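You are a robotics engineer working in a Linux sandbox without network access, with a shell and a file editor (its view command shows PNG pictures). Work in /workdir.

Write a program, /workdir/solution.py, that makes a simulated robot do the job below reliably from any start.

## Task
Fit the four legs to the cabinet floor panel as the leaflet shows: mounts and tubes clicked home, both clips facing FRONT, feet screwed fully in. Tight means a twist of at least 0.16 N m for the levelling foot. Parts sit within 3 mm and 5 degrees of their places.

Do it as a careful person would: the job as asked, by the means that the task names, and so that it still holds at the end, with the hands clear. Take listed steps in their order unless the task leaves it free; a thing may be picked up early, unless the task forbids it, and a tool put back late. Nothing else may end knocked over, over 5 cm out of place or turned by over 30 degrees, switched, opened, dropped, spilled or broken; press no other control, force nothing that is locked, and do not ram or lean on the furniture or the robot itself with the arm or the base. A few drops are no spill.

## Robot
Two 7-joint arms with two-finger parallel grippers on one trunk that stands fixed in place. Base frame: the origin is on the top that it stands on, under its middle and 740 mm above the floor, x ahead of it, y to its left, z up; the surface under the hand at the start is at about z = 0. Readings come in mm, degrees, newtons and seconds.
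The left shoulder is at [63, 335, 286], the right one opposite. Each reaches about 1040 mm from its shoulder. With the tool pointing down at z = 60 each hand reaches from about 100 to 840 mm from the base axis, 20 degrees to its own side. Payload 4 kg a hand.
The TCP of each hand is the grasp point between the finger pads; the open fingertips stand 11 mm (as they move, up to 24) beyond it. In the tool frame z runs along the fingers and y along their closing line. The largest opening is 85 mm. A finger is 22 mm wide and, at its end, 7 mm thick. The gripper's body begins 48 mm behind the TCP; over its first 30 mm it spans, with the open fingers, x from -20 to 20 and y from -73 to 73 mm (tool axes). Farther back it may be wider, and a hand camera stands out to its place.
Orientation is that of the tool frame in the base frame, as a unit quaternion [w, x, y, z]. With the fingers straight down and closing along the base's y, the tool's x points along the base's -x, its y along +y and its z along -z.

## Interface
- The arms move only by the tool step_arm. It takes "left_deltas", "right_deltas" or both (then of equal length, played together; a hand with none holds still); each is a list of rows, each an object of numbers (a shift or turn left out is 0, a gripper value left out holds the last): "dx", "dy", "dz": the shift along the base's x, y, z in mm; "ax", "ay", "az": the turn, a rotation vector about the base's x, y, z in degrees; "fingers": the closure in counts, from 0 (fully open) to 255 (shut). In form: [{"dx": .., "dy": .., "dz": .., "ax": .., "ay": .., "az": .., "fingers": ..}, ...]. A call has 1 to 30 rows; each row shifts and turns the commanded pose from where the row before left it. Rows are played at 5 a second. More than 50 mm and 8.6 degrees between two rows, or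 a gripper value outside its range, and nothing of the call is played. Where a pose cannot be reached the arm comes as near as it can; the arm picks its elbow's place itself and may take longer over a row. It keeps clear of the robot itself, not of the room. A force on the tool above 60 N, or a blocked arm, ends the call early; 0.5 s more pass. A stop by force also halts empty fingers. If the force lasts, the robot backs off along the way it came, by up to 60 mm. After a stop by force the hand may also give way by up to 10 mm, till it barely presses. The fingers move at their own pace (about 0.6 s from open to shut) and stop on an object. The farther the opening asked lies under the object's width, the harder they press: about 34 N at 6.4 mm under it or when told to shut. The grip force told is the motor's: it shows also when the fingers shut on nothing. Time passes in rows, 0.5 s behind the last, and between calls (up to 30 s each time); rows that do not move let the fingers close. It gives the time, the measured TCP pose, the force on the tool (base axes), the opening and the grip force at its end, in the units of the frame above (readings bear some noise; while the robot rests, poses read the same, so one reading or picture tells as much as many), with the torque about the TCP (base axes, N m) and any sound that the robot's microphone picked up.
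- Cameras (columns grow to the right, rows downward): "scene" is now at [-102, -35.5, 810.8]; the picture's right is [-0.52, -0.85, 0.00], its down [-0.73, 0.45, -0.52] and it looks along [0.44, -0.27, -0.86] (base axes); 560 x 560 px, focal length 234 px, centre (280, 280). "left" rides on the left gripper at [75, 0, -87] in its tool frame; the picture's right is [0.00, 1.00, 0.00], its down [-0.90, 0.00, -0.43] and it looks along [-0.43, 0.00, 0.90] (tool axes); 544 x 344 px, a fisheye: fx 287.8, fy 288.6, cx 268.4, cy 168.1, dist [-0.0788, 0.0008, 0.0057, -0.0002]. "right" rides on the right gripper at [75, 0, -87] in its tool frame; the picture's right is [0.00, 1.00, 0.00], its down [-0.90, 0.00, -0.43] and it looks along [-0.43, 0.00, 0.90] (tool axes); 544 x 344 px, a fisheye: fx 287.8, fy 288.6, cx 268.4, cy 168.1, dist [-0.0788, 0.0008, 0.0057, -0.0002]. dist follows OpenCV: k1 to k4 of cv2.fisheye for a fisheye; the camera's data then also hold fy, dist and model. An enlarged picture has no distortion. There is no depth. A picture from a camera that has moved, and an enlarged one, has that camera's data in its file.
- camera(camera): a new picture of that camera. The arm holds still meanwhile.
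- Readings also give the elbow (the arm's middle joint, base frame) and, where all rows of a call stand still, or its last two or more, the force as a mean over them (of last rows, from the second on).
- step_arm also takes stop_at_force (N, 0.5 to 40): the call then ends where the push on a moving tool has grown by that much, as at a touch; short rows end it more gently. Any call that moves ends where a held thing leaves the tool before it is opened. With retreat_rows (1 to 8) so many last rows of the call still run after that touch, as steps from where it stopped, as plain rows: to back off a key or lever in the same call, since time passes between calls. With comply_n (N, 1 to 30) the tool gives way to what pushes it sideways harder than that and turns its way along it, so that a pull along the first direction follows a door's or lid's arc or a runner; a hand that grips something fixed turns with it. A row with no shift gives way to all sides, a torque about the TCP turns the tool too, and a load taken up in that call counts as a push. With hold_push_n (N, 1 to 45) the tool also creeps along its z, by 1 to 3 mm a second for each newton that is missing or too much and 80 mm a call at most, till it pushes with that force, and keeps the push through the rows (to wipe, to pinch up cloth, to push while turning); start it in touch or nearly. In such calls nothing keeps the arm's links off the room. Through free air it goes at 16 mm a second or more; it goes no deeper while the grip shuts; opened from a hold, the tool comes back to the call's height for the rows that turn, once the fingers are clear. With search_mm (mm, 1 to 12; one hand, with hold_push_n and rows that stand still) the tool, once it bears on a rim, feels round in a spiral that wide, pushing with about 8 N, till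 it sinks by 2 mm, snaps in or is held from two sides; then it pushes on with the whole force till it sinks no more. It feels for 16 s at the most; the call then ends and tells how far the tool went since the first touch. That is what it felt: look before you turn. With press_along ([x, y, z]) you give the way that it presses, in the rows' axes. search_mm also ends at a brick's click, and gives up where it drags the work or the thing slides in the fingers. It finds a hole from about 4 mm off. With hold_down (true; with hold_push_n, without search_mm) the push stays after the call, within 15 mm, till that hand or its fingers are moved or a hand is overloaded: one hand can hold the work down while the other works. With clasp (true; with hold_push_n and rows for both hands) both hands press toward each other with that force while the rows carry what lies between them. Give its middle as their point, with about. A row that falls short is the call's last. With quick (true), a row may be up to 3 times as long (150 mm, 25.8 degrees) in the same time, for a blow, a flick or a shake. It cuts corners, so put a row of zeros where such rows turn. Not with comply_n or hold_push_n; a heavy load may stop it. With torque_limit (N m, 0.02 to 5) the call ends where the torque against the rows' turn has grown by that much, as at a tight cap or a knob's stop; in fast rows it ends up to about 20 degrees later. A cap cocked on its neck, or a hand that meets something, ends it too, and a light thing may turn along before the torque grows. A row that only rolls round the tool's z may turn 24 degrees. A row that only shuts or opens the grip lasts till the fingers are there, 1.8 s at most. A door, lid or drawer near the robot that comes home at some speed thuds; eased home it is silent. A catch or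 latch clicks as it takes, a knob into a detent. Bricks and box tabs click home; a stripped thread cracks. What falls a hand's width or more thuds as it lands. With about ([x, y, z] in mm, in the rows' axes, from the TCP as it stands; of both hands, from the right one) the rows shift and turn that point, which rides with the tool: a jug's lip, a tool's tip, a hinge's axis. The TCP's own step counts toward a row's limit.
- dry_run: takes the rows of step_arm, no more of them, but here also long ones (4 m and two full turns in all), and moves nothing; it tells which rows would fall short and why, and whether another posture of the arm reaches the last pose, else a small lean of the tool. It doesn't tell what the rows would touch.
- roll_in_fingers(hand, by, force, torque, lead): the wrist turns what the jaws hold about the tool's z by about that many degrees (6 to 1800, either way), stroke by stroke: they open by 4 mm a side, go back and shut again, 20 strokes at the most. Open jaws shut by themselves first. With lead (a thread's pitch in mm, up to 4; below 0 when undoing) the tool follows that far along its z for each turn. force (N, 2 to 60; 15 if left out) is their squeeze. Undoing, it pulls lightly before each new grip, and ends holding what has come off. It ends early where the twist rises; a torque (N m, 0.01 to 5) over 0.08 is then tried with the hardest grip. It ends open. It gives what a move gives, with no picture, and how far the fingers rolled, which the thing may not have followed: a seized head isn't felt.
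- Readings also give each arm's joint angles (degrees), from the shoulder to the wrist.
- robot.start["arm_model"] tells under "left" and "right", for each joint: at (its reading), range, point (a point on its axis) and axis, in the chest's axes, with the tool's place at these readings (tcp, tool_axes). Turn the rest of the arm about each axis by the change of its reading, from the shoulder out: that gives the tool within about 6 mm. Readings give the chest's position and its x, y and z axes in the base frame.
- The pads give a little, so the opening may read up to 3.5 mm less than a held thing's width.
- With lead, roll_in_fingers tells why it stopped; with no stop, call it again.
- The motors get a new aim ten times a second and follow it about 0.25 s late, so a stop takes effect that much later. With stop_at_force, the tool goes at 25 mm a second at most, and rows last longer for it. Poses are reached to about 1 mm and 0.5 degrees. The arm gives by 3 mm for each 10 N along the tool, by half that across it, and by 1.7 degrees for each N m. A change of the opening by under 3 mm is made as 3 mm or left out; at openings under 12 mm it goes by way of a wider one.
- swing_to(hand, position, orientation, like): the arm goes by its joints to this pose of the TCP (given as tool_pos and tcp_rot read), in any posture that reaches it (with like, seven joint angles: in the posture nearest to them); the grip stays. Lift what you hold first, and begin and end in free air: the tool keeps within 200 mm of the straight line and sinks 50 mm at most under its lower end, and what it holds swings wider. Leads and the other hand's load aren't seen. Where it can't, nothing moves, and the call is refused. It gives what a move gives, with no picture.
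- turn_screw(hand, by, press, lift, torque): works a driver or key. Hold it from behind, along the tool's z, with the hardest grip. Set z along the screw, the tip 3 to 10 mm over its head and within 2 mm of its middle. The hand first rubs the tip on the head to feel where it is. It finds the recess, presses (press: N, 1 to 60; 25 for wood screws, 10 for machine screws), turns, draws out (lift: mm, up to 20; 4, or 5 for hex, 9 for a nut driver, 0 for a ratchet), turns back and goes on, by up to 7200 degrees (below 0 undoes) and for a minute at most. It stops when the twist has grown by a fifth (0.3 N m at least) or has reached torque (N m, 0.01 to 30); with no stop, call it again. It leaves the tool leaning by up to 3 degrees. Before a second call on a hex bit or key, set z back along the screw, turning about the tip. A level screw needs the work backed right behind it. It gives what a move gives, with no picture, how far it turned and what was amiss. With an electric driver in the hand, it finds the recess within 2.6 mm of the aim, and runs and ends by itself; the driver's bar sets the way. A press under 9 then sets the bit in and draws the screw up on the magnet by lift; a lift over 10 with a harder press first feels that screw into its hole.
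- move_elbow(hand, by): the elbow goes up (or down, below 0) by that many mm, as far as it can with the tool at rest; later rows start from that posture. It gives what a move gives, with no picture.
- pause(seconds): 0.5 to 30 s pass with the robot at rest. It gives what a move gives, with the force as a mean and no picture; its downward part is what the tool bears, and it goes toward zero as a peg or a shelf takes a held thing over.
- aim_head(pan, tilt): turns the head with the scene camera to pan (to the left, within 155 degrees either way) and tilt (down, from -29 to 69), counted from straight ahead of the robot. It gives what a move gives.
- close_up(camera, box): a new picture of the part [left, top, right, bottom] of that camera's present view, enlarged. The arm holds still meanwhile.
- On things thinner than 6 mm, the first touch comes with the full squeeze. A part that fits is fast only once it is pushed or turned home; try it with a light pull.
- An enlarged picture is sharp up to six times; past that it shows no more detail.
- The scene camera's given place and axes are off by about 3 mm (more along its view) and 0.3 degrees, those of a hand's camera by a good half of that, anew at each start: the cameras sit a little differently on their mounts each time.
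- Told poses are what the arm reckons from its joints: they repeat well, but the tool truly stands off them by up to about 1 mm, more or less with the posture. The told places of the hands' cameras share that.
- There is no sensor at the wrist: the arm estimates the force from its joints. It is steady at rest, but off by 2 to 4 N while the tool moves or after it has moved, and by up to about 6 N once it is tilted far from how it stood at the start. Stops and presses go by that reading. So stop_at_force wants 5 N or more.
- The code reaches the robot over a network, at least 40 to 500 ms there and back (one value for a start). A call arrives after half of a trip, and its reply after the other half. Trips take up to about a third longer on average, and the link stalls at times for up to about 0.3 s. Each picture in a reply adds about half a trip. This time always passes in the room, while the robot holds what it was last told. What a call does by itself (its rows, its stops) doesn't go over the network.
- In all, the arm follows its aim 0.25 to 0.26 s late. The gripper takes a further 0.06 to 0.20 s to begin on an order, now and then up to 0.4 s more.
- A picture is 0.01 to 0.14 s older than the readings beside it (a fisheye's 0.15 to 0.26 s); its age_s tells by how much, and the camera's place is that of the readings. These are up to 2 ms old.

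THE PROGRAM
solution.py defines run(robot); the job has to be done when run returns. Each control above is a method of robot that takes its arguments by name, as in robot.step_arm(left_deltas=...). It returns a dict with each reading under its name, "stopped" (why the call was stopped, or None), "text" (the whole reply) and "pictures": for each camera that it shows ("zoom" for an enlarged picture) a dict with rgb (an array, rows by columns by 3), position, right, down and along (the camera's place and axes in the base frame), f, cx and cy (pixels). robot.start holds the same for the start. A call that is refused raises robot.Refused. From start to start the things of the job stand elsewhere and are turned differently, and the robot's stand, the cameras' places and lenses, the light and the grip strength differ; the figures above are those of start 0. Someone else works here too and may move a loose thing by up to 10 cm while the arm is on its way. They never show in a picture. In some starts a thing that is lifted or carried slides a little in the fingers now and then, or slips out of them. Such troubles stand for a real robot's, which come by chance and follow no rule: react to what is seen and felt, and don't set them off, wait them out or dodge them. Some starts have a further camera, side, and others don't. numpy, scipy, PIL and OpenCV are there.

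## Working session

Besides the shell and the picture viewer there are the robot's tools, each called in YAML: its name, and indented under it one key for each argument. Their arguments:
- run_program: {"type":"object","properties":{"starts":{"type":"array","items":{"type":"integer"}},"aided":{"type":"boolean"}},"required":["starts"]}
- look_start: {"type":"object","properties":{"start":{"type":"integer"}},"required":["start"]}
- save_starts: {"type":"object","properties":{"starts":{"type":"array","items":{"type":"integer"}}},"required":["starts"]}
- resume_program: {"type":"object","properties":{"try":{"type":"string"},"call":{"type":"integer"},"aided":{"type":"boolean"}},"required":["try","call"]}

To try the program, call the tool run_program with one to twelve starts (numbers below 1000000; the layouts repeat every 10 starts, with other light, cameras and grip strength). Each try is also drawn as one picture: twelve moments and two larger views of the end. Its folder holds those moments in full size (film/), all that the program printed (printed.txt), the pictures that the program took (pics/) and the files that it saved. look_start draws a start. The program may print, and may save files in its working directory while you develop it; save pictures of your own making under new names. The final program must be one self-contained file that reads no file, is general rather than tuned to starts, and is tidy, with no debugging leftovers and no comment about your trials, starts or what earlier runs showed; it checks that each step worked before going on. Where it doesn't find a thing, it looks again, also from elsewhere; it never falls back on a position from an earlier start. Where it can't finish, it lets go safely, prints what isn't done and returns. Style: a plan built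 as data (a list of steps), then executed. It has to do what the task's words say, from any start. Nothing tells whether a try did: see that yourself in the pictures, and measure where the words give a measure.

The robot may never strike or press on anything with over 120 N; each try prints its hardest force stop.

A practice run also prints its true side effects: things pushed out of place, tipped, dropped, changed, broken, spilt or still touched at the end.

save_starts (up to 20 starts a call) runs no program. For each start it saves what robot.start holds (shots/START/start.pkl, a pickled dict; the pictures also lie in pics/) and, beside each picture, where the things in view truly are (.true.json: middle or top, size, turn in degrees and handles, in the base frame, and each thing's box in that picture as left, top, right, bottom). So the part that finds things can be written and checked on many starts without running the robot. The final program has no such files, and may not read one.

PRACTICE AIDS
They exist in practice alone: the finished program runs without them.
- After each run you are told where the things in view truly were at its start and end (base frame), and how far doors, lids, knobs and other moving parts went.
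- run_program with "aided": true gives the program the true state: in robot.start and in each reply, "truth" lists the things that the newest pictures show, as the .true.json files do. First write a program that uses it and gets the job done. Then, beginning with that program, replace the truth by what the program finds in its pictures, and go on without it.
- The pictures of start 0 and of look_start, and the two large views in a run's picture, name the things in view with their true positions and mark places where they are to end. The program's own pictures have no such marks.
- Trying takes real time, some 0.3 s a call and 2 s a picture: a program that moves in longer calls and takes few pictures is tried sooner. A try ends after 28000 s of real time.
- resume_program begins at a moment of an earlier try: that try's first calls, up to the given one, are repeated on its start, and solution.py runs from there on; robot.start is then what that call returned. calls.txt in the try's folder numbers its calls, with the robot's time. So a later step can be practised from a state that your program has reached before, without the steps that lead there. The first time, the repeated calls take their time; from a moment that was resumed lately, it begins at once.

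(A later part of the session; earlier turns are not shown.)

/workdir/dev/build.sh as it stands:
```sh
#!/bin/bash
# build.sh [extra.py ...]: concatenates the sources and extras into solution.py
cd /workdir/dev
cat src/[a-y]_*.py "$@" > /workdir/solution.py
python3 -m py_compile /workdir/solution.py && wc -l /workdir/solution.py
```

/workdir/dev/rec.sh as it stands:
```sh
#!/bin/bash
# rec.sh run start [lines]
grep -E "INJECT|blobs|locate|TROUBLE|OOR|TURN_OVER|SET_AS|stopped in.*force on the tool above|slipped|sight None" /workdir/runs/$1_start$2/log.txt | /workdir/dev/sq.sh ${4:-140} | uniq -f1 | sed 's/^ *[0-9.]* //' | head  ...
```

```bash
cd /workdir/dev && ./build.sh x_log.py && wc -l ../solution.py src/*.py && cat src/f_job.py
```

```text
2007 /workdir/solution.py
  2007 ../solution.py
   121 src/a_geom.py
   295 src/b_models.py
   384 src/c_vision.py
   290 src/d_arm.py
   156 src/e_world.py
   674 src/f_job.py
  3927 total

# ---------------------------------------------------------------- the job

TILTS = (0, 7, -7, 14, -14, 22, -22, 30, -30, 38, -38, 45, -45, 52, -52)  # of a hand that fits a part
ALL_TILTS = tuple(np.arange(-180, 180, 7.5))  # of a hand that turns a part over
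SPOTS = [(0, 0), (-80, 0), (0, 95), (0, -95)]  # free places on the panel
ABOVE = 60.0  # the hand looks at a part from this far over its grasp
BARRED = 100.0  # the cost of a pose that must not be used
STROKE = 50.0  # a foot is turned by so much at a time
TIGHT = 0.35  # N m; well over what the foot needs and well under what unlatches its mount


def crowding(gap):
    return 4 * np.exp(-np.maximum(gap, -5) / 6) + BARRED * (gap < 0)


def cost(arm, poses, opening, obstacles, least=0.0):
    """How awkward each tool pose is for an arm."""
    lifted = poses.copy()
    lifted[..., 2, 3] = np.maximum(poses[..., 2, 3], 205)
    strain = np.maximum(arm.strain(poses), 0.9 * arm.strain(lifted))
    gap = np.full(strain.shape, -5.0)
    gap[strain <= 1] = clearance(poses[strain <= 1], hand_balls(opening), obstacles + [arm.neighbour]) - least
    return 6 * strain ** 2 + crowding(gap)


def barring(costs):
    return np.where(costs < BARRED, costs, np.inf)


def brushing(kind, grip, tilts, poses):
    """For a part at each pose, bars the grasps in which the fingers would meet it on their way down."""
    @lru_cache(None)
    def bars(x, y, z):
        pose = frame(pitch=-np.degrees(np.arctan2(x, np.hypot(y, z))), roll=np.degrees(np.arctan2(y, z)))
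        return BARRED * (passing(pose @ grip.choices(tilts)[2], hand_balls(grip.opening), [(kind.shape, pose)]) < -0.7)

    return np.array([bars(*np.round(pose[2, :3], 2)) for pose in poses])


class Job:
    def __init__(self, robot):
        self.link = Link(robot)
        self.arms = [Arm(self.link, name) for name in ("right", "left")]
        self.world = World([arm.shoulder for arm in self.arms])
        self.arm, self.held, self.hold = self.arms[0], None, None  # the working arm, its part and its grip

    # ------------------------------------------------------------ travelling

    def travel(self, goal, opening=None):
        """Takes the working hand over everything to a pose; more gently with a part in it."""
        arm = self.arm
        if opening is not None and abs(arm.width - opening) > 3:
            arm.grip(opening)
        stop = arm.follow(arm.route(goal, self.world.hazards()), mm=22 if self.held else 40)
        self.check_hold()
        if stop:
            raise Trouble(f"the {arm.name} arm was stopped on its way: {stop}")
        arm.lift_elbow()
        arm.settle(goal, 1.5)
        if arm.off(goal) > 4:
            raise Trouble(f"the {arm.name} hand fell short of its goal")

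    def park(self):
        arm = self.arm
        if not arm.parked:
            self.travel(arm.from_polar([45 if arm.name == "left" else -90, 300, 330, 0, 0, 0]))
            if arm.wound > 25:
                with suppress(Trouble):
                    arm.unwind()
            arm.parked = True

    def use(self, arm):
        """Makes an arm the working one, with the other out of its way."""
        if arm is not self.arm:
            self.park()
            self.arm = arm
        if arm.wound > 70:
            self.park()

    def clear_away(self):
        for arm in self.arms[::-1] if self.arm is self.arms[1] else self.arms:
            self.use(arm)
        self.park()

    def fit_arms(self):
        return [arm for arm in self.arms if arm.calibrated]

    def cheapest(self, failure, price):
        """Takes the arm with the least of the costs that `price` gives for it; gives it and that cost's index."""
        arms = self.fit_arms()
        costs = np.array([price(arm) + 2 * (arm is not self.arm) for arm in arms])
        if costs.min() >= BARRED:
            raise Trouble(failure)
        which, index = divmod(costs.argmin(), costs.shape[1])
        self.use(arms[which])
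        return self.arm, index

    # ------------------------------------------------------------ finding

    def head_views(self):
        """The head's whole view and three close-ups of the bench, with the hands out of the way."""
        self.clear_away()
        head = View(self.link.call("camera", camera="scene")["pictures"]["scene"])
        gaze = head.eye - head.pose[:3, 2] * head.eye[2] / head.pose[2, 2]
        patch = gaze + [(x, y, 20) for x in (-300, 300) for y in (-220, 220)]
        pictures = [self.link.close_up("scene", head.picture, head.pose, patch + (0, y, 0), 90) for y in (0, 380, -380)]
        limbs = [limb for arm in self.arms for limb in arm.limbs()]
        return head, [View(picture, blockers=limbs) for picture in pictures]

    def hand_views(self):
        """Views of the bench from each hand, from high up, one after the other."""
        for arm, bearings in zip(self.arms, ((-105, -55, 0, 55), (0, -55))):
            for bearing, tilt in product(bearings, (0, -25)):
                self.use(arm)
                self.travel(arm.from_polar([bearing, 350, 310, 0, tilt, 0]), 85)
                yield arm.look()

    def survey(self):
        """Finds the panel, the leaflet and the loose parts."""
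        world, waiting, (overview, close_ups) = self.world, [], self.head_views()
        for view in chain(close_ups, self.hand_views()):
            waiting.append(view)
            if world.panel is None:
                panel = find_panel(view)
                if panel is None:
                    continue
                world.set_panel(panel)
                leaflet, score = find_leaflet(overview, panel)
                world.leaflet = leaflet if score > 0.4 else None
            while waiting:
                world.take_in(waiting.pop())
            if all(world.missing(kind) <= 0 for kind in KINDS):
                break
        if world.panel is None:
            raise Trouble("the panel was not found")
        world.infer_holders()
        world.note_surroundings(close_ups)

    def lookouts(self, place, distance, points=None):
        """Two views of a place from different sides, with the hand that gets there best."""
        options, hazards = [], self.world.hazards() + self.world.outskirts
        yaws, tilts, backs = (values.ravel() for values in np.meshgrid(np.arange(0, 360, 15), (-15, 0, 15, 30), (0, 110)))
        for arm in self.fit_arms():
            poses = tool((0, 0, 0), yaws, tilts)
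            camera = poses @ arm.mounting
            poses[:, :3, 3] = place - camera[:, :3, 3] - (distance + backs[:, None]) * camera[:, :3, 2]
            costs = cost(arm, poses, 85, hazards, 15) + lean_of(camera @ FINGERS_DOWN) / 15 + backs / 20
            pairs = costs[:, None] + costs + np.maximum(35 - between(camera[:, None, :3, 2], camera[:, :3, 2]), 0)
            best = list(divmod(pairs.argmin(), len(poses)))
            options.append((pairs.min() + 6 * (arm is not self.arm), arm, poses[best]))
        awkward, arm, poses = min(options, key=FIRST)
        for pose in poses if awkward < BARRED else ():
            with suppress(Trouble):
                self.use(arm)
                self.travel(pose, 85)
                yield arm.look(points)

    def inspect(self, kind, place, floor=0.0):
        """Looks closely from two sides for a part that lies in any way; tells whether it is there."""
        views = list(self.lookouts(place, 270, place + grid(75, 75)))
        for view in views:
            view.blockers += self.world.things(place, 200)
        pose, score = locate(views, kind, place, floor) if views else (None, 0.0)
        if score > 0.45:
            self.world.loose.append(Part(kind, pose, strayed=True))
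        return score > 0.45

    def glances(self, near):
        """Views in which a lost part may show, each with how remote a find in it may be."""
        yield from ((view, 300) for view in self.lookouts(near, 370))
        yield from ((view, 400) for view in self.head_views()[1])
        for step, reach in ((170, 500), (340, 900)):
            for shift in ((0, -step, 0), (0, step, 0), (-step / 2, 0, 0), (step / 2, 0, 0)):
                yield from ((view, reach) for view in self.lookouts(near + shift, 370))

    def look_round(self, kind, near):
        """Looks for a part anew, round a place first and then farther and farther off."""
        near, finds, tried = np.r_[near[:2], LYING], [], []
        for view, reach in self.glances(near):
            view.blockers += self.world.things(near, 2000)
            finds += [(self.world.remoteness(place, near), place) for place in Ground(view, kind, near, reach).blobs()]
            for remoteness, place in sorted(finds, key=FIRST):
                if remoteness < reach and len(tried) < 16 and all(np.linalg.norm(place - old) > 25 for old in tried):
                    tried.append(place)
                    if self.inspect(kind, place):
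                        return

    def sight(self, shape, guess, spread, slack, least, pivot=0.0, blockers=()):
        """The pose of a thing that stands within `slack` of a guess, from a close-up; else None."""
        points = apply(guess, shape.table[::4, :3])
        view = self.arm.look(np.vstack([points + (x, y, 0) for x in (-slack, slack) for y in (-slack, slack)]))
        view.blockers += blockers
        turns = np.array((0, -8, 8, -16, 16) if spread[5] > 5 else (0,))
        poses = frame(guess[:3, 3], turns) @ shifted(guess, -guess[:3, 3])
        starts = search(view, shape, poses, grid(slack, 2.0), 2)
        pose, score, count = refit([view], shape, starts + [guess], spread, frame(apply(starts[0], pivot * UP)))
        return pose if score > least and count > shape.least / 2 else None

    def calibrate(self, name):
        """Finds how a hand's camera sits, by looking at holes or at a mount from several sides."""
        arm, world, options = next(arm for arm in self.arms if arm.name == name), self.world, []
        targets = [(HOLE_PAIR, site.pose, 0) for site in world.sites.values()]
        for shape, pose, top in targets + [(MOUNT.shape, part.pose, MOUNT.top) for part in world.lying(MOUNT)]:
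            yaws = arm.polar(tool(pose[:3, 3], 0))[0] + np.arange(-115, 116, 10)
            poses = tool(apply(pose, np.outer(top + np.array([120, 70]), UP))[:, None], yaws)
            free = np.flatnonzero(cost(arm, poses, 85, world.obstacles(), 10).max(0) < BARRED)
            if len(free) > 8:
                chosen = poses[[0, 1, 0, 1], free[np.linspace(len(free) - 1, 0, 4).astype(int)]]
                options.append((arm.strain(chosen).max() - len(free) / 6 + (top > 0), chosen, shape, pose))
        for _, poses, shape, pose in sorted(options, key=FIRST):
            views, points = [], apply(pose, shape.table[::4, :3])
            self.use(arm)
            for goal in poses:
                self.travel(goal, 85)
                views.append(arm.look(np.vstack([points + (x, y, 0) for x in (-10, 10) for y in (-10, 10)])))
            correction = calibrate(views, shape, search(views[0], shape, [pose], grid(12, 2.0))[0])
            if correction is not None:
                arm.mounting, arm.calibrated = arm.mounting @ correction, True
                return
        if arm is self.arms[0]:
            raise Trouble(f"the {name} camera could not be calibrated")

    # ------------------------------------------------------------ choosing grasps

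    def place_costs(self, arm, kind, site, grasps):
        """For each of the part's like turns and each grasp: the tool's last pose and its cost."""
        poses = (site.home(kind) @ frame(yaw=np.array(kind.turns)))[:, None] @ grasps
        return poses, cost(arm, poses, kind.grip.opening, self.world.obstacles(site))

    def best_grasps(self, kind, poses, site, but=None):
        """For a part at each pose: the cost, the arm and the grasp that bring it to a site best."""
        jaws, tilts, grasps = kind.grip.choices(TILTS)
        opening, obstacles, options = kind.grip.opening, self.world.obstacles(but), []
        extras = brushing(kind, kind.grip, TILTS, poses)
        for arm in self.fit_arms():
            placing = self.place_costs(arm, kind, site, grasps)[1].min(0) + abs(tilts) / 8 + kind.blindness(jaws, tilts)
            rows = [placing + extra + cost(arm, pose @ grasps, opening, obstacles)
                    for pose, extra in zip(poses, extras)]
            options.append([(row.min() + 2 * (arm is not self.arm), arm, grasps[row.argmin()]) for row in rows])
        return [min(ways, key=FIRST) for ways in zip(*options)]

    def choose(self, parts, site):
        """The part for a site, such that the other parts suit the other sites too; its best grasp."""
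        kind = parts[0].kind
        sites = [site] + [other for other in self.world.sites.values()
                          if other is not site and kind in other.needs and kind not in other.kinds]
        options = [[self.best_grasps(kind, [part.pose], place, part)[0] for part in parts] for place in sites]
        costs = np.minimum([[option[0] for option in row] for row in options], BARRED)
        costs[0] += [(2 + 60 * part.strayed) * part.tries - 150 * part.strayed - 1000 for part in parts]
        index = linear_sum_assignment(costs)[1][0]
        return parts[index], options[0][index]

    def regrasps(self, kind, site, but=None):
        """How hard it is to bring a part to a site, laying it down on the panel as often as needed.

        Gives the free poses on the panel, the cost from each, and that from each grasp of each hand and grip.
        """
        spots = self.world.panel @ frame(np.c_[SPOTS, np.zeros(len(SPOTS))])
        poses = (spots[:, None] @ np.vstack(kind.tumbles(30))).reshape(-1, 4, 4)
        corners = np.c_[kind.shape.corners[::2], np.zeros(len(kind.shape.corners[::2]))]
        poses = poses[clearance(poses, corners, [part.obstacle() for part in self.world.parts(but)] + self.world.robot) > 6]
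        toppling = 3.0 * (apply(poses, kind.shape.middle)[:, 2] > PANEL_TOP + 33)
        prospects = barring(np.array([option[0] for option in self.best_grasps(kind, poses, site, but)])) + toppling
        obstacles, holds, onward = self.world.obstacles(but), {}, {}
        for grip in kind.grips:
            grasps, bars = grip.choices(ALL_TILTS)[2], brushing(kind, grip, ALL_TILTS, poses)
            for arm in self.fit_arms():
                holds[arm, grip] = barring(bars + [cost(arm, pose @ grasps, grip.opening, obstacles, -1) for pose in poses])
        for _ in range(3):
            for hold, costs in holds.items():
                alike = (costs + prospects[:, None]).min(0).reshape(len(ALL_TILTS), len(kind.turns), -1)
                onward[hold] = np.broadcast_to(alike.min(1, keepdims=True), alike.shape).ravel()
                prospects = np.minimum(prospects, (costs + onward[hold]).min(1) + toppling + 15)
< truncated lines 285-397 >
..., kind = self.arm, self.held.kind
        goal = pose @ inverse(arm.load[1])
        self.travel(raised(goal, 40))
        arm.move(raised(goal, 8), mm=8, stop_at_force=8)
        arm.move(raised(goal, -4), mm=1.5, stop_at_force=6)
        self.let_go(ABOVE)
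        self.find_again(kind, Part(kind, pose).middle)

    def set_aside(self, site):
        """Lays the held part on the panel, so that it can be gripped anew."""
        places, prospects, _ = self.regrasps(self.held.kind, site)
        self.lay_down(self.resting_place(self.held, self.arm, self.hold, inverse(self.arm.load[1]), places, prospects))

    def let_go(self, height):
        """Opens the fingers and rises."""
        arm = self.arm
        self.held, arm.load = None, None
        arm.grip(self.hold.opening)
        arm.move(raised(arm.pose, height), mm=20)

    def recover(self, kind, place):
        """Looks for a part that fell at a place: on the leg there, if it can stay on one, then all round."""
        homes = [Part(kind, site.home(kind)) for site in self.world.sites.values() if kind not in site.kinds]
        if not any(self.inspect(kind, home.middle, home.pose[2, 3] - 12) for home in homes
                   if kind in (CLIP, FOOT) and apart(home.pose, frame(place)) < 25):
            self.look_round(kind, place)

    def check_hold(self):
        """Notices a part that has left the fingers, and looks for it."""
        arm = self.arm
        if self.held:
            if arm.width < self.hold.width - 8 or arm.reading("finger_force") < 5:
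                kind, self.held, arm.load = self.held.kind, None, None
                place = arm.pose[:3, 3]
                arm.move(raised(arm.pose, 30), mm=15)
                self.recover(kind, place)
                raise Trouble(f"the {kind.name} slipped out of the fingers")

    def sight_load(self, first=False):
        """Measures how the part sits in the fingers."""
        arm, kind = self.arm, self.held.kind
        guess = arm.pose @ arm.load[1]
        points = apply(guess, kind.shape.table[::4, :3])
        axes = arm.pose.copy()
        axes[:3, 3] = apply(guess, kind.grip.centre)
        spread, score = [2, 0.7, 2, 0.5, 3, 0.01 if kind is FOOT else 5], 0.0
        for slides in ((0,), range(0, 36, 5)):
            if score < 0.55:
                view = arm.look(np.vstack([points + 6 * UP, points - (12 + slides[-1]) * UP]), load=False)
                turns = np.arange(-45, 45, 7.5) if kind is TUBE and (first or len(slides) > 1) else (0,)
                guesses = [raised(guess, -slide) @ frame(yaw=turn) for slide in slides for turn in turns]
                pose, score, _ = refit([view], kind.shape, guesses, spread, axes)
        if score < 0.4:
            raise Trouble(f"the {kind.name} in the fingers could not be made out")
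        arm.load = (kind.shape, inverse(arm.pose) @ pose)

    # ------------------------------------------------------------ fitting

    def placement(self, site):
        """The turn of the held part on its site that suits the arm best, or None."""
        arm, kind = self.arm, self.held.kind
        poses, costs = self.place_costs(arm, kind, site, inverse(arm.load[1])[None])
        costs = costs[:, 0] + abs(arm.polar(poses[:, 0])[:, 3] - arm.polar(arm.pose)[3]) / 120
        return kind.turns[np.argmin(costs)] if costs.min() < BARRED else None

    def goal(self, site, turn):
        return site.home(self.held.kind) @ frame(yaw=turn) @ inverse(self.arm.load[1])

    def viewpoint(self, site, goal):
        """A pose near the site from which the camera sees its mouth past the held part."""
        arm, kind = self.arm, self.held.kind
        shape, pose = site.target()
        ahead = frame(yaw=yaw_of(goal @ FINGERS_DOWN))
        options = []
        for shift in [(x, y, z) for x in (0, -35, -55, -75, -95) for y in (0, -45, 45) for z in (25, 55)]:
            candidate = shifted(goal, apply(ahead, shift) + kind.entry * UP)
            view = View(arm.lens, candidate @ arm.mounting, arm.blockers(candidate))
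            rows = view.edges(shape, pose)[0]
            seen = rows[rows[:, 2] > shape.table[:, 2].max() - 1, 11].sum()
            hindrance = cost(arm, candidate, kind.grip.width, self.world.obstacles(), 12)
            options.append((seen, hindrance + np.linalg.norm(shift) / 60, candidate))
        most = max(option[0] for option in options) + 1e-9
        return min(options, key=lambda option: option[1] - 15 * option[0] / most)[2]

    def sight_site(self, site):
        """Measures where the mouth of a site is."""
        shape, pose = site.target()
        spread = [2, 2, 0.7, 0.01, 0.01, 0.01 if TUBE in site.kinds else 2]
        found = self.sight(shape, pose, spread, 10, 0.4)
        if found is None:
            raise Trouble("the place for the part could not be made out")
        moved = found @ inverse(pose) @ site.pose
        site.pose = frame(np.r_[moved[:2, 3], PANEL_TOP], yaw_of(moved))

    def sink(self, height):
        """Lowers the held part to a height of the TCP, feeling round if it catches; tells if it got there."""
        arm, entered = self.arm, height + self.held.kind.entry - 4
        arm.move(raised(arm.pose, -12), mm=1.2, stop_at_force=8)
        self.check_hold()
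        if arm.pose[2, 3] > entered:
            arm.push(12, search_mm=2.5)
        if height + 4.5 < arm.pose[2, 3] < entered:
            arm.move(raised(arm.pose, height - 3 - arm.pose[2, 3]), mm=2.5, stop_at_force=15)
        self.check_hold()
        return arm.pose[2, 3] < height + 4.5

    def insert(self, site):
        """Brings the held part into its place and clicks it home."""
        arm, kind = self.arm, self.held.kind
        turn = self.placement(site)
        if turn is None or self.hold is not kind.grip or self.held.tries > 4:
            self.set_aside(site)
            raise Trouble(f"the {kind.name} has to be gripped anew")
        self.held.tries += 1
        self.travel(self.viewpoint(site, self.goal(site, turn)))
        self.sight_load()
        self.sight_site(site)
        goal = self.goal(site, turn)
        hover = raised(goal, kind.entry + 4)
        arm.follow(np.array([arm.pose, raised(hover, 14), hover]), mm=12)
        arm.settle(hover)
        self.check_hold()
        latches = self.link.latches
        seated = self.sink(goal[2, 3])
        if seated and kind.push:
            arm.press(kind.push, self.world.latches + 1)
            seated = self.link.latches > latches
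        if not seated:
            arm.move(raised(arm.pose, hover[2, 3] + 16 - arm.pose[2, 3]), mm=6)
            self.check_hold()
            raise Trouble(f"the {kind.name} did not go home")
        self.let_go(kind.entry + ABOVE - 10 if kind is CLIP else ABOVE)
        site.kinds.append(kind)

    def relatch(self):
        """If a latch has been heard to open, presses the legs home again, the likeliest first."""
        link, world = self.link, self.world
        for site in sorted(world.sites.values(), key=lambda site: apart(site.pose, link.culprits).min()):
            if site.kinds and link.latches < world.latches:
                top = max(part.pose[2, 3] + part.kind.top for part in site.parts())
                met = self.touch("leg", np.r_[site.pose[:2, 3], top], 24, world.obstacles(site))
                if met:
                    self.arm.press(MOUNT.push, world.latches)
                for height in (15, 25):
                    self.arm.move(raised(self.arm.pose, height), mm=6)
                if not met:
                    raise Trouble("a leg has come off")
        link.latches = world.latches  # what gives no click under the whole force is home

    def face_clip(self, site):
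        """Sees how a seated clip faces, and turns it to FRONT if it is off."""
        home = site.home(CLIP)
        views = list(self.lookouts(apply(home, (-25, 0, CLIP.top)), 200, home[:3, 3] + grid(35, 35) + 15 * UP))
        for view in views:
            view.blockers += [(part.kind.shape, part.pose) for part in self.world.parts() if part.kind is not CLIP]
        guesses = home @ frame(yaw=np.arange(-180, 180, 10))
        pose, score, _ = refit(views, CLIP.shape, guesses, [1, 1, 1, 0.01, 0.01, 5], home) if views else (home, 0, 0)
        if score < 0.3:
            raise Trouble("the clip could not be made out")
        turns = np.linspace(wrap(yaw_of(pose) - yaw_of(home)), 0, 24)
        if abs(turns[0]) > 3:
            ways = home @ frame(yaw=turns) @ CLIP.grip.choices(TILTS)[2][:, None]
            arm, index = self.cheapest("the turned clip cannot be reached", lambda arm: (
                cost(arm, ways, CLIP.grip.opening, self.world.obstacles(site)).max(1)
                + lean_of(ways[:, 0] @ FINGERS_DOWN) / 4))
            self.hold = CLIP.grip
            self.travel(raised(ways[index, 0], CLIP.entry + 20), CLIP.grip.opening)
            if not arm.move(ways[index, 0], mm=5, stop_at_force=10):
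                arm.settle(ways[index, 0])
                arm.grip(0)
                arm.follow(ways[index], degrees=3)
                arm.settle(ways[index, -1])
            self.let_go(CLIP.entry + 20)
            raise Trouble("the clip had to be turned to FRONT")

    def fit_part(self, kind, name):
        site = self.world.sites[name]
        if kind not in site.kinds:
            if self.held is None:
                if CLIP in site.kinds:
                    self.face_clip(site)
                self.pick(kind, site)
            self.use(self.arm)
            self.insert(site)
        self.relatch()

    # ------------------------------------------------------------ screwing

    def stroke_path(self, site, first, last, tilt):
        """The tool's poses on a site's foot from one yaw to another."""
        return site.home(FOOT) @ FOOT.grip.grasp(np.linspace(first, last, 2 + int(abs(last - first) / 4)), tilt)

    def turn_foot(self, site, jaw, span, tilt, pace, limit=None):
        """Turns the gripped foot on, bearing down; gives the yaw reached and whether the twist stopped it."""
        arm, options = self.arm, {"torque_limit": limit} if limit else {}
        stop = arm.follow(self.stroke_path(site, jaw, jaw - span, tilt), mm=10, degrees=pace,
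                          hold_push_n=8, press_along=DOWN, **options)
        turned = float(wrap(jaw + yaw_of(site.pose) - yaw_of(arm.pose)))
        site.turned += turned
        return jaw - turned, bool(stop) and "torque" in stop

    def stroke(self, site, first, tilt, careful):
        """One stroke, there and back; tells whether the twist stopped it, and counts it if the foot was tight."""
        arm, twist, firm = self.arm, 0.0, False
        arm.settle(self.stroke_path(site, first, first, tilt)[0])
        slack = arm.twist() if careful else 0.0
        arm.grip(0 if careful else FOOT.grip.width - 4)
        span, pace, limit = (23, 0.8, TIGHT) if careful else (STROKE, 8, TIGHT + 0.05)
        jaw, met = self.turn_foot(site, first, span, tilt, pace, limit)
        for _ in range(12 if met and careful else 0):
            twist = arm.twist()
            firm = twist - slack > TIGHT + 0.08
            if firm:
                break
            jaw = self.turn_foot(site, jaw, 0.5, tilt, pace)[0]
        arm.grip(FOOT.grip.width + 9)
        site.proofs += firm and twist - arm.twist() > TIGHT and site.turned > THREAD_TURN - 270
        if not site.tight:
            arm.follow(np.concatenate([[arm.pose], self.stroke_path(site, jaw, first, tilt)[1:]]))
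        return met

    def screw(self, name):
        """Turns a foot in till it is tight. Short strokes with the jaws along the mount's plate keep that latched."""
        site = self.world.sites[name]
        self.fit_part(FOOT, name)
        if site.tight:
            return
        jaws, tilts, _ = FOOT.grip.choices(TILTS)
        poses = site.pose @ frame((FOOT.seat - THREAD_LENGTH) * UP) @ FOOT.grip.grasp(
            jaws[:, None] + STROKE * np.array([-0.6, 0, 0.6]), tilts[:, None])
        arm, index = self.cheapest("the foot cannot be reached", lambda arm: (
            cost(arm, poses, FOOT.grip.opening, self.world.obstacles(site), 8).max(1)
            + abs(tilts) / 3 + 6 * abs(np.sin(np.radians(jaws)))))
        first, tilt, self.hold = jaws[index] + STROKE / 2, tilts[index], FOOT.grip
        self.travel(raised(site.home(FOOT) @ FOOT.grip.grasp(jaws[index], tilt), 40), FOOT.grip.opening)
        pose = self.sight(FOOT.standing, site.home(FOOT), [2, 2, 5, 1, 1, 0.01], 6, 0.45, FOOT.top)
        if pose is None:
            if not site.turned:
                site.kinds.remove(FOOT)
                self.recover(FOOT, site.pose[:3, 3])
            raise Trouble("the foot was not seen on its leg")
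        site.pose = shifted(site.pose, (apply(pose, FOOT.top * UP) - site.pose[:3, 3]) * [1, 1, 0])
        if site.turned:
            site.turned = (PANEL_TOP + FOOT.seat - pose[2, 3]) / THREAD_PITCH * 360
        arm.move(site.home(FOOT) @ FOOT.grip.grasp(first, tilt), mm=10)
        met = False
        while not site.tight and site.turned < THREAD_TURN + 540 and self.link.latches >= self.world.latches:
            met = self.stroke(site, first, tilt, met or site.turned > THREAD_TURN - 110)
        self.let_go(40)
        self.relatch()
        if not site.tight:
            raise Trouble("the foot is not tight yet")

    def give_up(self):
        """Sets down what the hand holds and takes the hands away."""
        if self.held:
            with suppress(Trouble):
                self.set_aside(self.world.sites["back left"])
        with suppress(Trouble):
            if self.held:
                self.arm.move(raised(self.arm.pose, -self.arm.pose[2, 3]), mm=4, stop_at_force=6)
                self.let_go(ABOVE)
            self.clear_away()


PLAN = ([("find the panel and the parts", Job.survey, ())]
        + [(f"calibrate the {name} hand's camera", Job.calibrate, (name,)) for name in ("left", "right")]
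        + [(f"click the {name} {kind.name} home", Job.fit_part, (kind, name)) for kind in (MOUNT, TUBE) for name in SITES]
        + [(f"slide the {name} clip on", Job.fit_part, (CLIP, name)) for name in SITES if name.startswith("front")]
        + [step for name in SITES for step in ((f"set the {name} foot in", Job.fit_part, (FOOT, name)),
                                               (f"screw the {name} foot tight", Job.screw, (name,)))]
        + [("take the hands away", Job.clear_away, ())])


def run(robot):
    job = Job(robot)
    for number, (title, action, arguments) in enumerate(PLAN):
        for _ in range(14):
            try:
                action(job, *arguments)
                break
            except (Trouble, ValueError) as trouble:
                print(f"{title}: {trouble}")
        else:
            job.give_up()
            print("Not done: " + "; ".join(step[0] for step in PLAN[number:]))
            return
    print("All four legs are fitted.")
```

```bash
cd /workdir/dev && cat src/x_log.py && sed -n 280,400p src/f_job.py && cat sq.sh rec.sh
```

```text
cat: src/x_log.py: No such file or directory
```

```bash
cd /workdir/dev && cat src/d_arm.py src/e_world.py
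```

```text
# ---------------------------------------------------------------- moving

DOWN = [0, 0, -1]


class Trouble(Exception):
    """A step did not work out; it may be tried anew."""


def block(pose, half_x, half_y, top, rounding=0.0, bottom=0.0):
    """An upright obstacle: a box, or with rounding alone a cylinder."""
    return [pose[0, 3], pose[1, 3], np.radians(yaw_of(pose)), half_x, half_y, rounding, top, bottom]


def hand_balls(width):
    """Balls (x, y, z, radius) in the tool's frame that fill the hand."""
    balls = [(75, 0, -94, 23), (0, 0, -110, 42), (0, 0, -155, 44), (0, 0, -205, 48), (0, 0, -255, 48),
             (0, 0, -305, 50)]
    for side in (-1, 1):
        y = width / 2
        balls += [(x, side * (y + 3.5), tip_reach(width) - 4, 4) for x in (-7, 7)]
        balls += [(0, side * (y + 6), -2, 10), (0, side * (y + 14), -24, 15), (0, side * (y / 2 + 34), -56, 18),
                  (0, side * 60, -80, 12), (0, side * 22, -72, 22), (52, side * 22, -172, 27)]
    return np.array(balls, float)


def clearance(poses, balls, obstacles):
    """Least gap between the balls and the obstacles or the table, for each tool pose."""
    centres = apply(poses, balls[:, :3])[..., None, :]
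    x, y, yaw, half_x, half_y, rounding, top, bottom = np.array(obstacles).T
    dx, dy = centres[..., 0] - x, centres[..., 1] - y
    along = np.maximum(abs(dx * np.cos(yaw) + dy * np.sin(yaw)) - half_x, 0)
    across = np.maximum(abs(dy * np.cos(yaw) - dx * np.sin(yaw)) - half_y, 0)
    gaps = np.hypot(np.maximum(np.hypot(along, across) - rounding, 0), centres[..., 2] - np.clip(centres[..., 2], bottom, top))
    return np.min(np.minimum(gaps.min(-1), centres[..., 0, 2]) - balls[:, 3], -1)


def passing(poses, balls, things):
    """Least gap between the balls and some shapes while the tool sinks to each pose."""
    centres = apply(poses, balls[:, :3])[..., None, :] + np.outer(np.arange(0, 61, 10), UP)
    gaps = [shape.gap(apply(inverse(pose), centres.reshape(-1, 3))).reshape(centres.shape[:-1]) for shape, pose in things]
    return np.min(np.array(gaps) - balls[:, 3:], (0, -1, -2))


def rod(start, end, radius):
    """A shape and its pose that wrap the line between two points."""
    shape, (x, y, z) = Shape(), np.subtract(end, start)
    shape.solid(arc(radius, pieces=12), 0, np.linalg.norm([x, y, z]) + radius)
    return shape, frame(start, *np.degrees([np.arctan2(y, x), np.arctan2(np.hypot(x, y), z)]))


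class Link:
    """The robot, its newest readings, and how many more latches it has heard snap shut than pop open."""

    def __init__(self, robot):
        self.robot, self.readings, self.latches = robot, dict(robot.start), 0
        self.culprits = frame()  # where the hands were at the last pop

    def call(self, control, **arguments):
        try:
            reply = getattr(self.robot, control)(**arguments)
        except self.robot.Refused as refusal:
            raise Trouble(f"{control} was refused: {refusal}")
        self.readings.update(reply)
        for line in reply["text"].splitlines():
            if line.startswith("heard"):
                self.latches += line.count("snap") - line.count("pop")
                if "pop" in line:
                    self.culprits = frame([reply["left_tool_pos"], reply["right_tool_pos"]])
        return reply

    def close_up(self, camera, lens, pose, points, least):
        """An enlarged picture that holds the points, as far as the camera sees them."""
        size = np.array(lens["rgb"].shape[1::-1])
        pixels = np.clip(project(lens, pose, points), 0, size)
        side = int(np.clip(np.ptp(pixels, axis=0).max() * 1.1, least, size.min()))
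        left, top = np.clip((pixels.min(0) + pixels.max(0) - side) / 2, 0, size - side).astype(int).tolist()
        return self.call("close_up", camera=camera, box=[left, top, left + side, top + side])["pictures"]["zoom"]


class Arm:
    def __init__(self, link, name):
        self.link, self.name = link, name
        model = link.readings["arm_model"][name]
        joints = np.array(model["point"] + [model["tcp"]])
        self.shoulder = np.r_[joints[0, :2], joints[1, 2]] + link.readings["chest position"]
        self.upper, self.fore, self.hand = np.linalg.norm(np.diff(joints[1::2], axis=0), axis=1)
        self.neighbour = block(frame(self.shoulder * [1, -1, 1]), 0, 0, 800, 85, 210)  # the other, parked arm
        self.lens = link.readings["pictures"][name]
        self.mounting = inverse(self.pose) @ camera_pose(self.lens)
        self.calibrated, self.parked = False, False
        self.load = None  # shape and pose, in the tool's frame, of what the fingers hold

    def reading(self, what):
        return self.link.readings[f"{self.name}_{what}"]

    @property
    def pose(self):
        w, x, y, z = self.reading("tcp_rot")
        pose = frame(self.reading("tool_pos"))
        pose[:3, :3] = Rotation.from_quat([x, y, z, w]).as_matrix()
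        return pose

    @property
    def width(self):
        return float(np.clip(self.reading("width"), 0, 85))

    def wrist(self, poses):
        """The wrist's place, from the shoulder, for each tool pose."""
        return poses[..., :3, 3] - self.hand * poses[..., :3, 2] - self.shoulder

    def polar(self, poses):
        """The wrist's bearing and distance from the shoulder, the TCP's height and the hand's turns."""
        wrist = self.wrist(poses)
        bearing = np.degrees(np.arctan2(wrist[..., 1], wrist[..., 0]))
        yaw, tilt, roll = np.moveaxis(angles(poses @ FINGERS_DOWN), -1, 0)
        return np.stack([bearing, np.hypot(wrist[..., 0], wrist[..., 1]), poses[..., 2, 3],
                         wrap(yaw - bearing), tilt, roll], -1)

    def from_polar(self, values):
        bearing, radius, height, twist, tilt, roll = np.moveaxis(np.asarray(values, float), -1, 0)
        poses = tool((0, 0, 0), bearing + twist, tilt, roll)
        out = np.stack([np.cos(np.radians(bearing)), np.sin(np.radians(bearing))], -1)
        poses[..., :2, 3] = self.shoulder[:2] + radius[..., None] * out + self.hand * poses[..., :2, 2]
        poses[..., 2, 3] = height
        return poses

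    def strain(self, poses):
        """How near the arm is to its limits at each pose: 0 at ease, 1 at the bound."""
        wrist = self.wrist(poses)
        upper = unit(self.elbow(wrist))
        forearm = unit(wrist - self.upper * upper)
        span = np.linalg.norm(wrist, axis=-1)
        bend = np.degrees(np.arccos(np.clip((span ** 2 - self.upper ** 2 - self.fore ** 2)
                                            / (2 * self.upper * self.fore), -1, 1)))
        hinge, level = np.cross(forearm, poses[..., :3, 2]), unit(np.cross(UP, wrist))
        forward = np.sum(hinge * level, -1)
        hinge = unit(hinge * np.sign(forward)[..., None] + 0.3 * level)
        flex, turn = between(forearm, poses[..., :3, 2]), between(hinge, -poses[..., :3, 1])
        bearing, radius, _, twist, _, roll = np.moveaxis(self.polar(poses), -1, 0)
        inward = -bearing * np.sign(self.shoulder[1])
        return np.max([np.clip(0.5 - 1.5 * forward, 0, 0.9), (bend - 125) / 17, (50 - bend) / 30, (flex - 90) / 20,
                       (turn - 100) / 55, (abs(twist) - 90) / 55, (inward - 70) / 18, (-inward - 120) / 35,
                       (220 - radius) / 60, (lean_of(poses @ FINGERS_DOWN) - 45) / 30, (abs(roll) - 8) / 17], 0)

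    def elbow(self, wrist):
        """The elbow's highest place, from the shoulder, for a wrist given from the shoulder."""
        span, way = np.linalg.norm(wrist, axis=-1, keepdims=True), unit(wrist)
        along = (span ** 2 + self.upper ** 2 - self.fore ** 2) / (2 * span)
        return along * way + np.sqrt(np.maximum(self.upper ** 2 - along ** 2, 0)) * unit(UP - way * way[..., 2:])

    def limbs(self):
        """The shapes and poses of the upper arm, the forearm and the hand."""
        joints = [self.shoulder, self.reading("elbow"), self.shoulder + self.wrist(self.pose), self.pose[:3, 3]]
        return [rod(start, end, 62) for start, end in zip(joints, joints[1:])]

    def balls(self):
        balls = hand_balls(self.width)
        if self.load:
            corners = apply(self.load[1], self.load[0].corners[::3])
            balls = np.vstack([balls, np.c_[corners, np.zeros(len(corners))]])
        return balls

    def play(self, steps, fingers=None, **options):
        """Plays rows of shifts and turns; returns why they were stopped, if they were."""
        rows = [dict(zip(("dx", "dy", "dz", "ax", "ay", "az"), map(float, step))) for step in steps]
        if fingers is not None:
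            rows[0]["fingers"] = int(np.clip((85 - fingers) * 2.97, 0, 255)) if fingers else 255
        self.parked = False
        for first in range(0, len(rows), 30):
            reply = self.link.call("step_arm", **{f"{self.name}_deltas": rows[first:first + 30]}, **options)
            if reply["stopped"] or "out of reach" in reply["text"]:
                return reply["stopped"] or "out of reach"
        return None

    def follow(self, path, mm=40.0, degrees=8.0, rest=1, **options):
        """Runs along a path of poses with an easy start and end."""
        steps = difference(path[:-1], path[1:])
        times = np.maximum(np.linalg.norm(steps[:, :3], axis=1) / mm, np.linalg.norm(steps[:, 3:], axis=1) / degrees)
        times = np.r_[0, np.cumsum(times + 1e-9)]
        pace = np.ones(int(np.ceil(times[-1] + (mm > 10))))
        pace[[0, -1]] = 0.5 if mm > 10 else 1.0
        marks = np.cumsum(pace) / pace.sum() * times[-1]
        poses = [path[0]]
        for mark in np.interp(marks, times, np.arange(len(path))):
            index = min(int(mark), len(steps) - 1)
            pose = nudge(np.r_[0, 0, 0, (mark - index) * steps[index, 3:]]) @ path[index]
            pose[:3, 3] = path[index, :3, 3] + (mark - index) * steps[index, :3]
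            poses.append(pose)
        poses = np.array(poses)
        return self.play(np.vstack([difference(poses[:-1], poses[1:]), np.zeros((rest, 6))]), **options)

    def move(self, goal, **options):
        return self.follow(np.array([self.pose, goal]), **options)

    def off(self, goal):
        """How far the tool is from a pose, in mm or degrees; its height counts half."""
        step = difference(self.pose, goal)
        return max(np.linalg.norm(step[:3] * [1, 1, 0.5]), np.linalg.norm(step[3:]))

    def settle(self, goal, within=0.6):
        """Corrects the pose by a part of what is missing, as the joints stick and then jump."""
        for _ in range(3):
            if self.off(goal) > within:
                step = 0.7 * difference(self.pose, goal)
                count = int(max(np.linalg.norm(step[:3]) / 10, np.linalg.norm(step[3:]) / 4)) + 1
                self.play([step / count] * count)

    def grip(self, opening):
        """Opens the fingers to a width, or shuts them (0)."""
        self.play([np.zeros(6)], fingers=opening)

    def push(self, force, rows=5, **options):
        """Bears down with a force for a while."""
        self.play(np.zeros((rows, 6)), hold_push_n=force, press_along=DOWN, **options)

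    def press(self, force, latches):
        """Pushes down, harder and harder, till so many latches are shut."""
        for share in (0.4, 0.7, 0.85, 1.0):
            if self.link.latches < latches:
                self.push(share * force)
        self.push(8, 3)

    def twist(self):
        """The torque on the tool about the vertical, as a mean."""
        return self.link.call("pause", seconds=1.0)[f"{self.name}_torque"][2]

    def route(self, goal, obstacles):
        """A path that rises as far as needed, swings about the shoulder and sinks to the goal.

        Where no path keeps all margins, the best one will do if it is hardly tighter than its ends.
        """
        start, balls, share, ways = self.pose, self.balls(), np.linspace(0, 1, 25), []
        ends, hump = self.polar(np.array([start, goal])), np.sin(np.pi * share)
        allowed = max(1.05, self.strain(np.array([start, goal])).max() + 0.05)
        shapes = product(np.arange(ends[:, 2].min(), 420, 15), (0, 50, 120, -70, -140, -210), (0, 1))
        for floor, bulge, upright in sorted(shapes, key=lambda way: way[0] + abs(way[1]) / 2 + 100 * way[2]):
            values = ends[0] + np.outer(share, ends[1] - ends[0])
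            values[:, 1] += bulge * hump
            values[:, 2] = np.maximum(values[:, 2], floor)
            values[:, 4:] *= 1 - upright * hump[:, None]
            swing = self.from_polar(values)
            faults = np.max([100 * (self.strain(swing) - allowed), 12 - clearance(swing, balls, obstacles),
                             -clearance(swing, balls, [self.neighbour])], 0).clip(0)
            ways.append((faults.sum(), faults, swing))
            if not faults.any():
                break
        _, faults, swing = min(ways, key=FIRST)
        if faults.max() > max(faults[0], faults[-1]) + 8:
            raise Trouble(f"no free way for the {self.name} hand")
        return np.concatenate([[start], swing, [goal]])

    def lift_elbow(self):
        sag = self.shoulder[2] + self.elbow(self.wrist(self.pose))[2] - self.reading("elbow")[2]
        if sag > 15 and self.wound > 30:
            self.link.call("move_elbow", hand=self.name, by=float(sag))

    @property
    def wound(self):
        """How far the upper arm has turned away from its plain posture."""
        joints = self.reading("joint angles")
        return max(abs(joints[2]), -3 * joints[1])

    def swing(self, pose):
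        """Goes to a pose by the joints, into the arm's plain posture."""
        heading = self.polar(pose)[0] * self.link.readings["arm_model"][self.name]["axis"][0][2]
        self.link.call("swing_to", hand=self.name, position=pose[:3, 3].tolist(),
                       orientation=np.roll(Rotation.from_matrix(pose[:3, :3]).as_quat(), 1).tolist(),
                       like=[float(heading), 5.0, 0.0, self.reading("joint angles")[3], 0.0, 60.0, 0.0])

    def unwind(self):
        """Turns the parked arm back to its plain posture; a wrist that has flipped must stretch out for that."""
        pose = self.pose
        if self.reading("joint angles")[5] < 0:
            self.swing(self.from_polar(self.polar(pose) + [0, 0, 0.6 * self.hand, 0, -66, 0]))
        self.swing(pose)

    def blockers(self, pose, load=True):
        found = [(finger_shape(self.width), pose)]
        return found + ([(self.load[0], pose @ self.load[1])] if self.load and load else [])

    def look(self, points=None, load=True):
        """A view from the hand's camera: the whole, or a close-up of the points."""
        if points is None:
            picture = self.link.call("camera", camera=self.name)["pictures"][self.name]
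            return View(picture, self.pose @ self.mounting, [(finger_shape(self.width, 3.5), self.pose)])
        picture = self.link.close_up(self.name, self.lens, self.pose @ self.mounting, points, 90)
        return View(picture, self.pose @ self.mounting, self.blockers(self.pose, load))



# ---------------------------------------------------------------- what is where

LYING = 28.0  # about the height of a lying part's middle
LEVEL = [3, 3, 0.01, 0.01, 0.01, 8]  # spread of a fit that may only shift and turn on the table


class Part:
    """`strayed`: it fell, was moved or was set aside, and may be in the way."""

    def __init__(self, kind, pose, strayed=False):
        self.kind, self.pose, self.strayed, self.tries = kind, pose, strayed, 0

    @property
    def middle(self):
        return apply(self.pose, self.kind.shape.middle)

    def obstacle(self, margin=0.0):
        corners = apply(self.pose, self.kind.shape.corners)
        if lean_of(self.pose) < 10:
            half_x, half_y, rounding, bottom = self.kind.footprint
            return block(self.pose, half_x, half_y, corners[:, 2].max(), rounding + margin, self.pose[2, 3] + bottom)
        radius = np.linalg.norm((corners - self.middle)[:, :2], axis=1).max()
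        return block(frame(self.middle), 0, 0, corners[:, 2].max(), radius + margin)


class Site:
    """The place of one leg, the parts that sit there, how far its foot has been turned and how often it felt tight."""

    def __init__(self, pose, front):
        self.pose, self.kinds, self.turned, self.proofs = pose, [], 0.0, 0
        self.needs = (MOUNT, TUBE, CLIP, FOOT) if front else (MOUNT, TUBE, FOOT)

    @property
    def tight(self):
        return self.proofs >= 2

    def home(self, kind):
        sunk = np.clip(self.turned / THREAD_TURN, 0, 1) * THREAD_LENGTH if kind is FOOT else 0.0
        return self.pose @ frame((kind.seat - sunk) * UP, kind.yaw)

    def parts(self):
        return [Part(kind, self.home(kind)) for kind in self.kinds]

    def target(self):
        """The shape that the next part goes into or over, and its pose."""
        for kind in (TUBE, MOUNT):
            if kind in self.kinds:
                return kind.standing, self.home(kind)
        return HOLE_PAIR, self.pose


class World:
    """The panel, the leaflet and the parts, as far as they have been seen."""

    def __init__(self, shoulders):
        self.panel, self.leaflet, self.sites, self.loose, self.holders = None, None, {}, [], []
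        self.clutter, self.outskirts = np.zeros((0, 3)), []
        self.robot = [block(frame(shoulder), 0, 0, 340, 50) for shoulder in shoulders]
        self.robot += [block(frame(), 0, 0, 900, 40), block(frame(), 80, 50, 45)]
        self.columns = [rod(shoulder * [1, 1, 0], shoulder, 50) for shoulder in shoulders]

    def set_panel(self, pose):
        self.panel = pose
        self.sites = {name: Site(pose @ frame((x, y, 0)), x < 0) for name, (x, y) in SITES.items()}

    def parts(self, but=None):
        """All known parts but one loose part or those of one site."""
        seated = [part for site in self.sites.values() if site is not but for part in site.parts()]
        return seated + [part for part in self.loose if part is not but]

    def lying(self, kind):
        return [part for part in self.loose if part.kind is kind]

    @property
    def latches(self):
        """How many of the seated parts should be latched."""
        return sum(kind.push > 0 for site in self.sites.values() for kind in site.kinds)

    def missing(self, kind):
        return kind.count - sum(part.kind is kind for part in self.parts())

    def things(self, place, within):
        """The shapes and poses of the arms' columns, of the leaflet and of the parts near a place."""
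        found = [(part.kind.shape, part.pose) for part in self.parts() if apart(part.pose, frame(place)) < within]
        return found + self.columns + ([] if self.leaflet is None else [(LEAFLET, self.leaflet)])

    def fixtures(self):
        """The robot, the holders and the panel with its fences; and room for a leaflet that wasn't found."""
        middle = self.panel @ frame((-5, 0, 0))
        found = [block(middle, 135, 150, PANEL_TOP), block(middle, 154, 118, 12), block(middle, 98, 168, 12)]
        if self.leaflet is None:
            found.append(block(self.panel @ frame((285, 0, 0)), 105, 260, 270))
        return found + self.robot + self.holders

    def obstacles(self, but=None):
        steps = [block(self.leaflet @ frame((96 + k * 14, 0, 0)), 100 - k * 14, 214, 53 * (k + 1) + 3)
                 for k in range(0 if self.leaflet is None else 5)]
        return self.fixtures() + steps + [part.obstacle(0 if part in self.loose else 4) for part in self.parts(but)]

    def hazards(self):
        """What a travelling hand passes over: obstacles, parts that may have been moved, and clutter."""
        if self.panel is None:
            return self.robot + [block(frame(), 2000, 2000, 270)]
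        unseen = 105 if self.missing(TUBE) > 0 else 45
        return self.obstacles() + [part.obstacle(100) for part in self.loose] + [block(frame(), 2000, 2000, unseen)]

    def explained(self, find, eye):
        """Whether a find stands where a known part does, or is only a known part's picture."""
        crown = find.middle + 0.9 * (find.kind.top - find.kind.shape.middle[2]) * find.pose[2, 2] * UP
        for part in self.parts():
            back = inverse(part.pose)
            if np.linalg.norm((find.middle - part.middle)[:2]) < 32 or (
                    find.kind is not CLIP and part.kind.shape.hides(apply(back, eye), apply(back, [crown]), True)[0]):
                return True
        return False

    def take_in(self, view):
        """Adds the parts that a view shows as they are laid out."""
        if self.leaflet is not None:
            view.blockers.append((LEAFLET, self.leaflet))
        for kind in KINDS:
            for pose in scan(view, kind) if self.missing(kind) > 0 else ():
                if not self.explained(Part(kind, pose), view.eye):
                    pose, score, _ = fit([view], kind.far_shape, pose, LEVEL)
                    if score > kind.floors[1]:
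                        self.loose.append(Part(kind, pose))

    def note_surroundings(self, views):
        """Notes what else lies on the bench, and takes all that is well off the job's things to be tall."""
        for view in views:
            view.blockers += self.things(view.eye, 2000)
            ground = Ground(view, MOUNT, np.r_[self.panel[:2, 3], LYING], 700)
            self.clutter = np.vstack([self.clutter, ground.points[::2, ::2][ground.signs[::2, ::2] > 0]])
        places = np.array([part.middle for part in self.loose] + [self.panel[:3, 3]])
        (_, right, _), (far, left, _) = places.min(0) - 1200, places.max(0) + 1200
        self.outskirts = [block(frame((x, y, 0)), 1000, 1000, top)
                          for x, y, top in ((0, left, 270), (0, right, 270), (far, 0, 400), (-1070, 0, 400))]

    def remoteness(self, place, near):
        """How far a find is from where a part was lost; more if something has lain there from the first."""
        if clearance(frame(place), np.zeros((1, 4)), self.robot + self.outskirts) <= 0:
            return np.inf
        return np.linalg.norm(place - near) + 170 * (np.sum(np.linalg.norm(self.clutter - place, axis=1) < 20) > 8)

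    def infer_holders(self):
        """Mounts sit in a board; tubes stand in a row along a block, their spigots square to it."""
        self.holders = [block(part.pose, 57, 36, 19) for part in self.lying(MOUNT)]
        tubes = self.lying(TUBE)
        gaps = np.array([(a.pose[:2, 3] - b.pose[:2, 3]) @ [1, 1j] for a in tubes for b in tubes if a is not b])
        gaps = gaps[abs(wrap(abs(gaps), 80)) < 8]
        for part in tubes if len(gaps) else ():
            part.pose = frame(part.pose[:3, 3], np.angle(np.sum(gaps ** 2), deg=True) / 2)
            away = np.sign(part.pose[:3, 1] @ (part.pose - self.panel)[:3, 3])
            self.holders.append(block(part.pose @ frame((0, 39 * away, 0)), 40, 64, 30))
```

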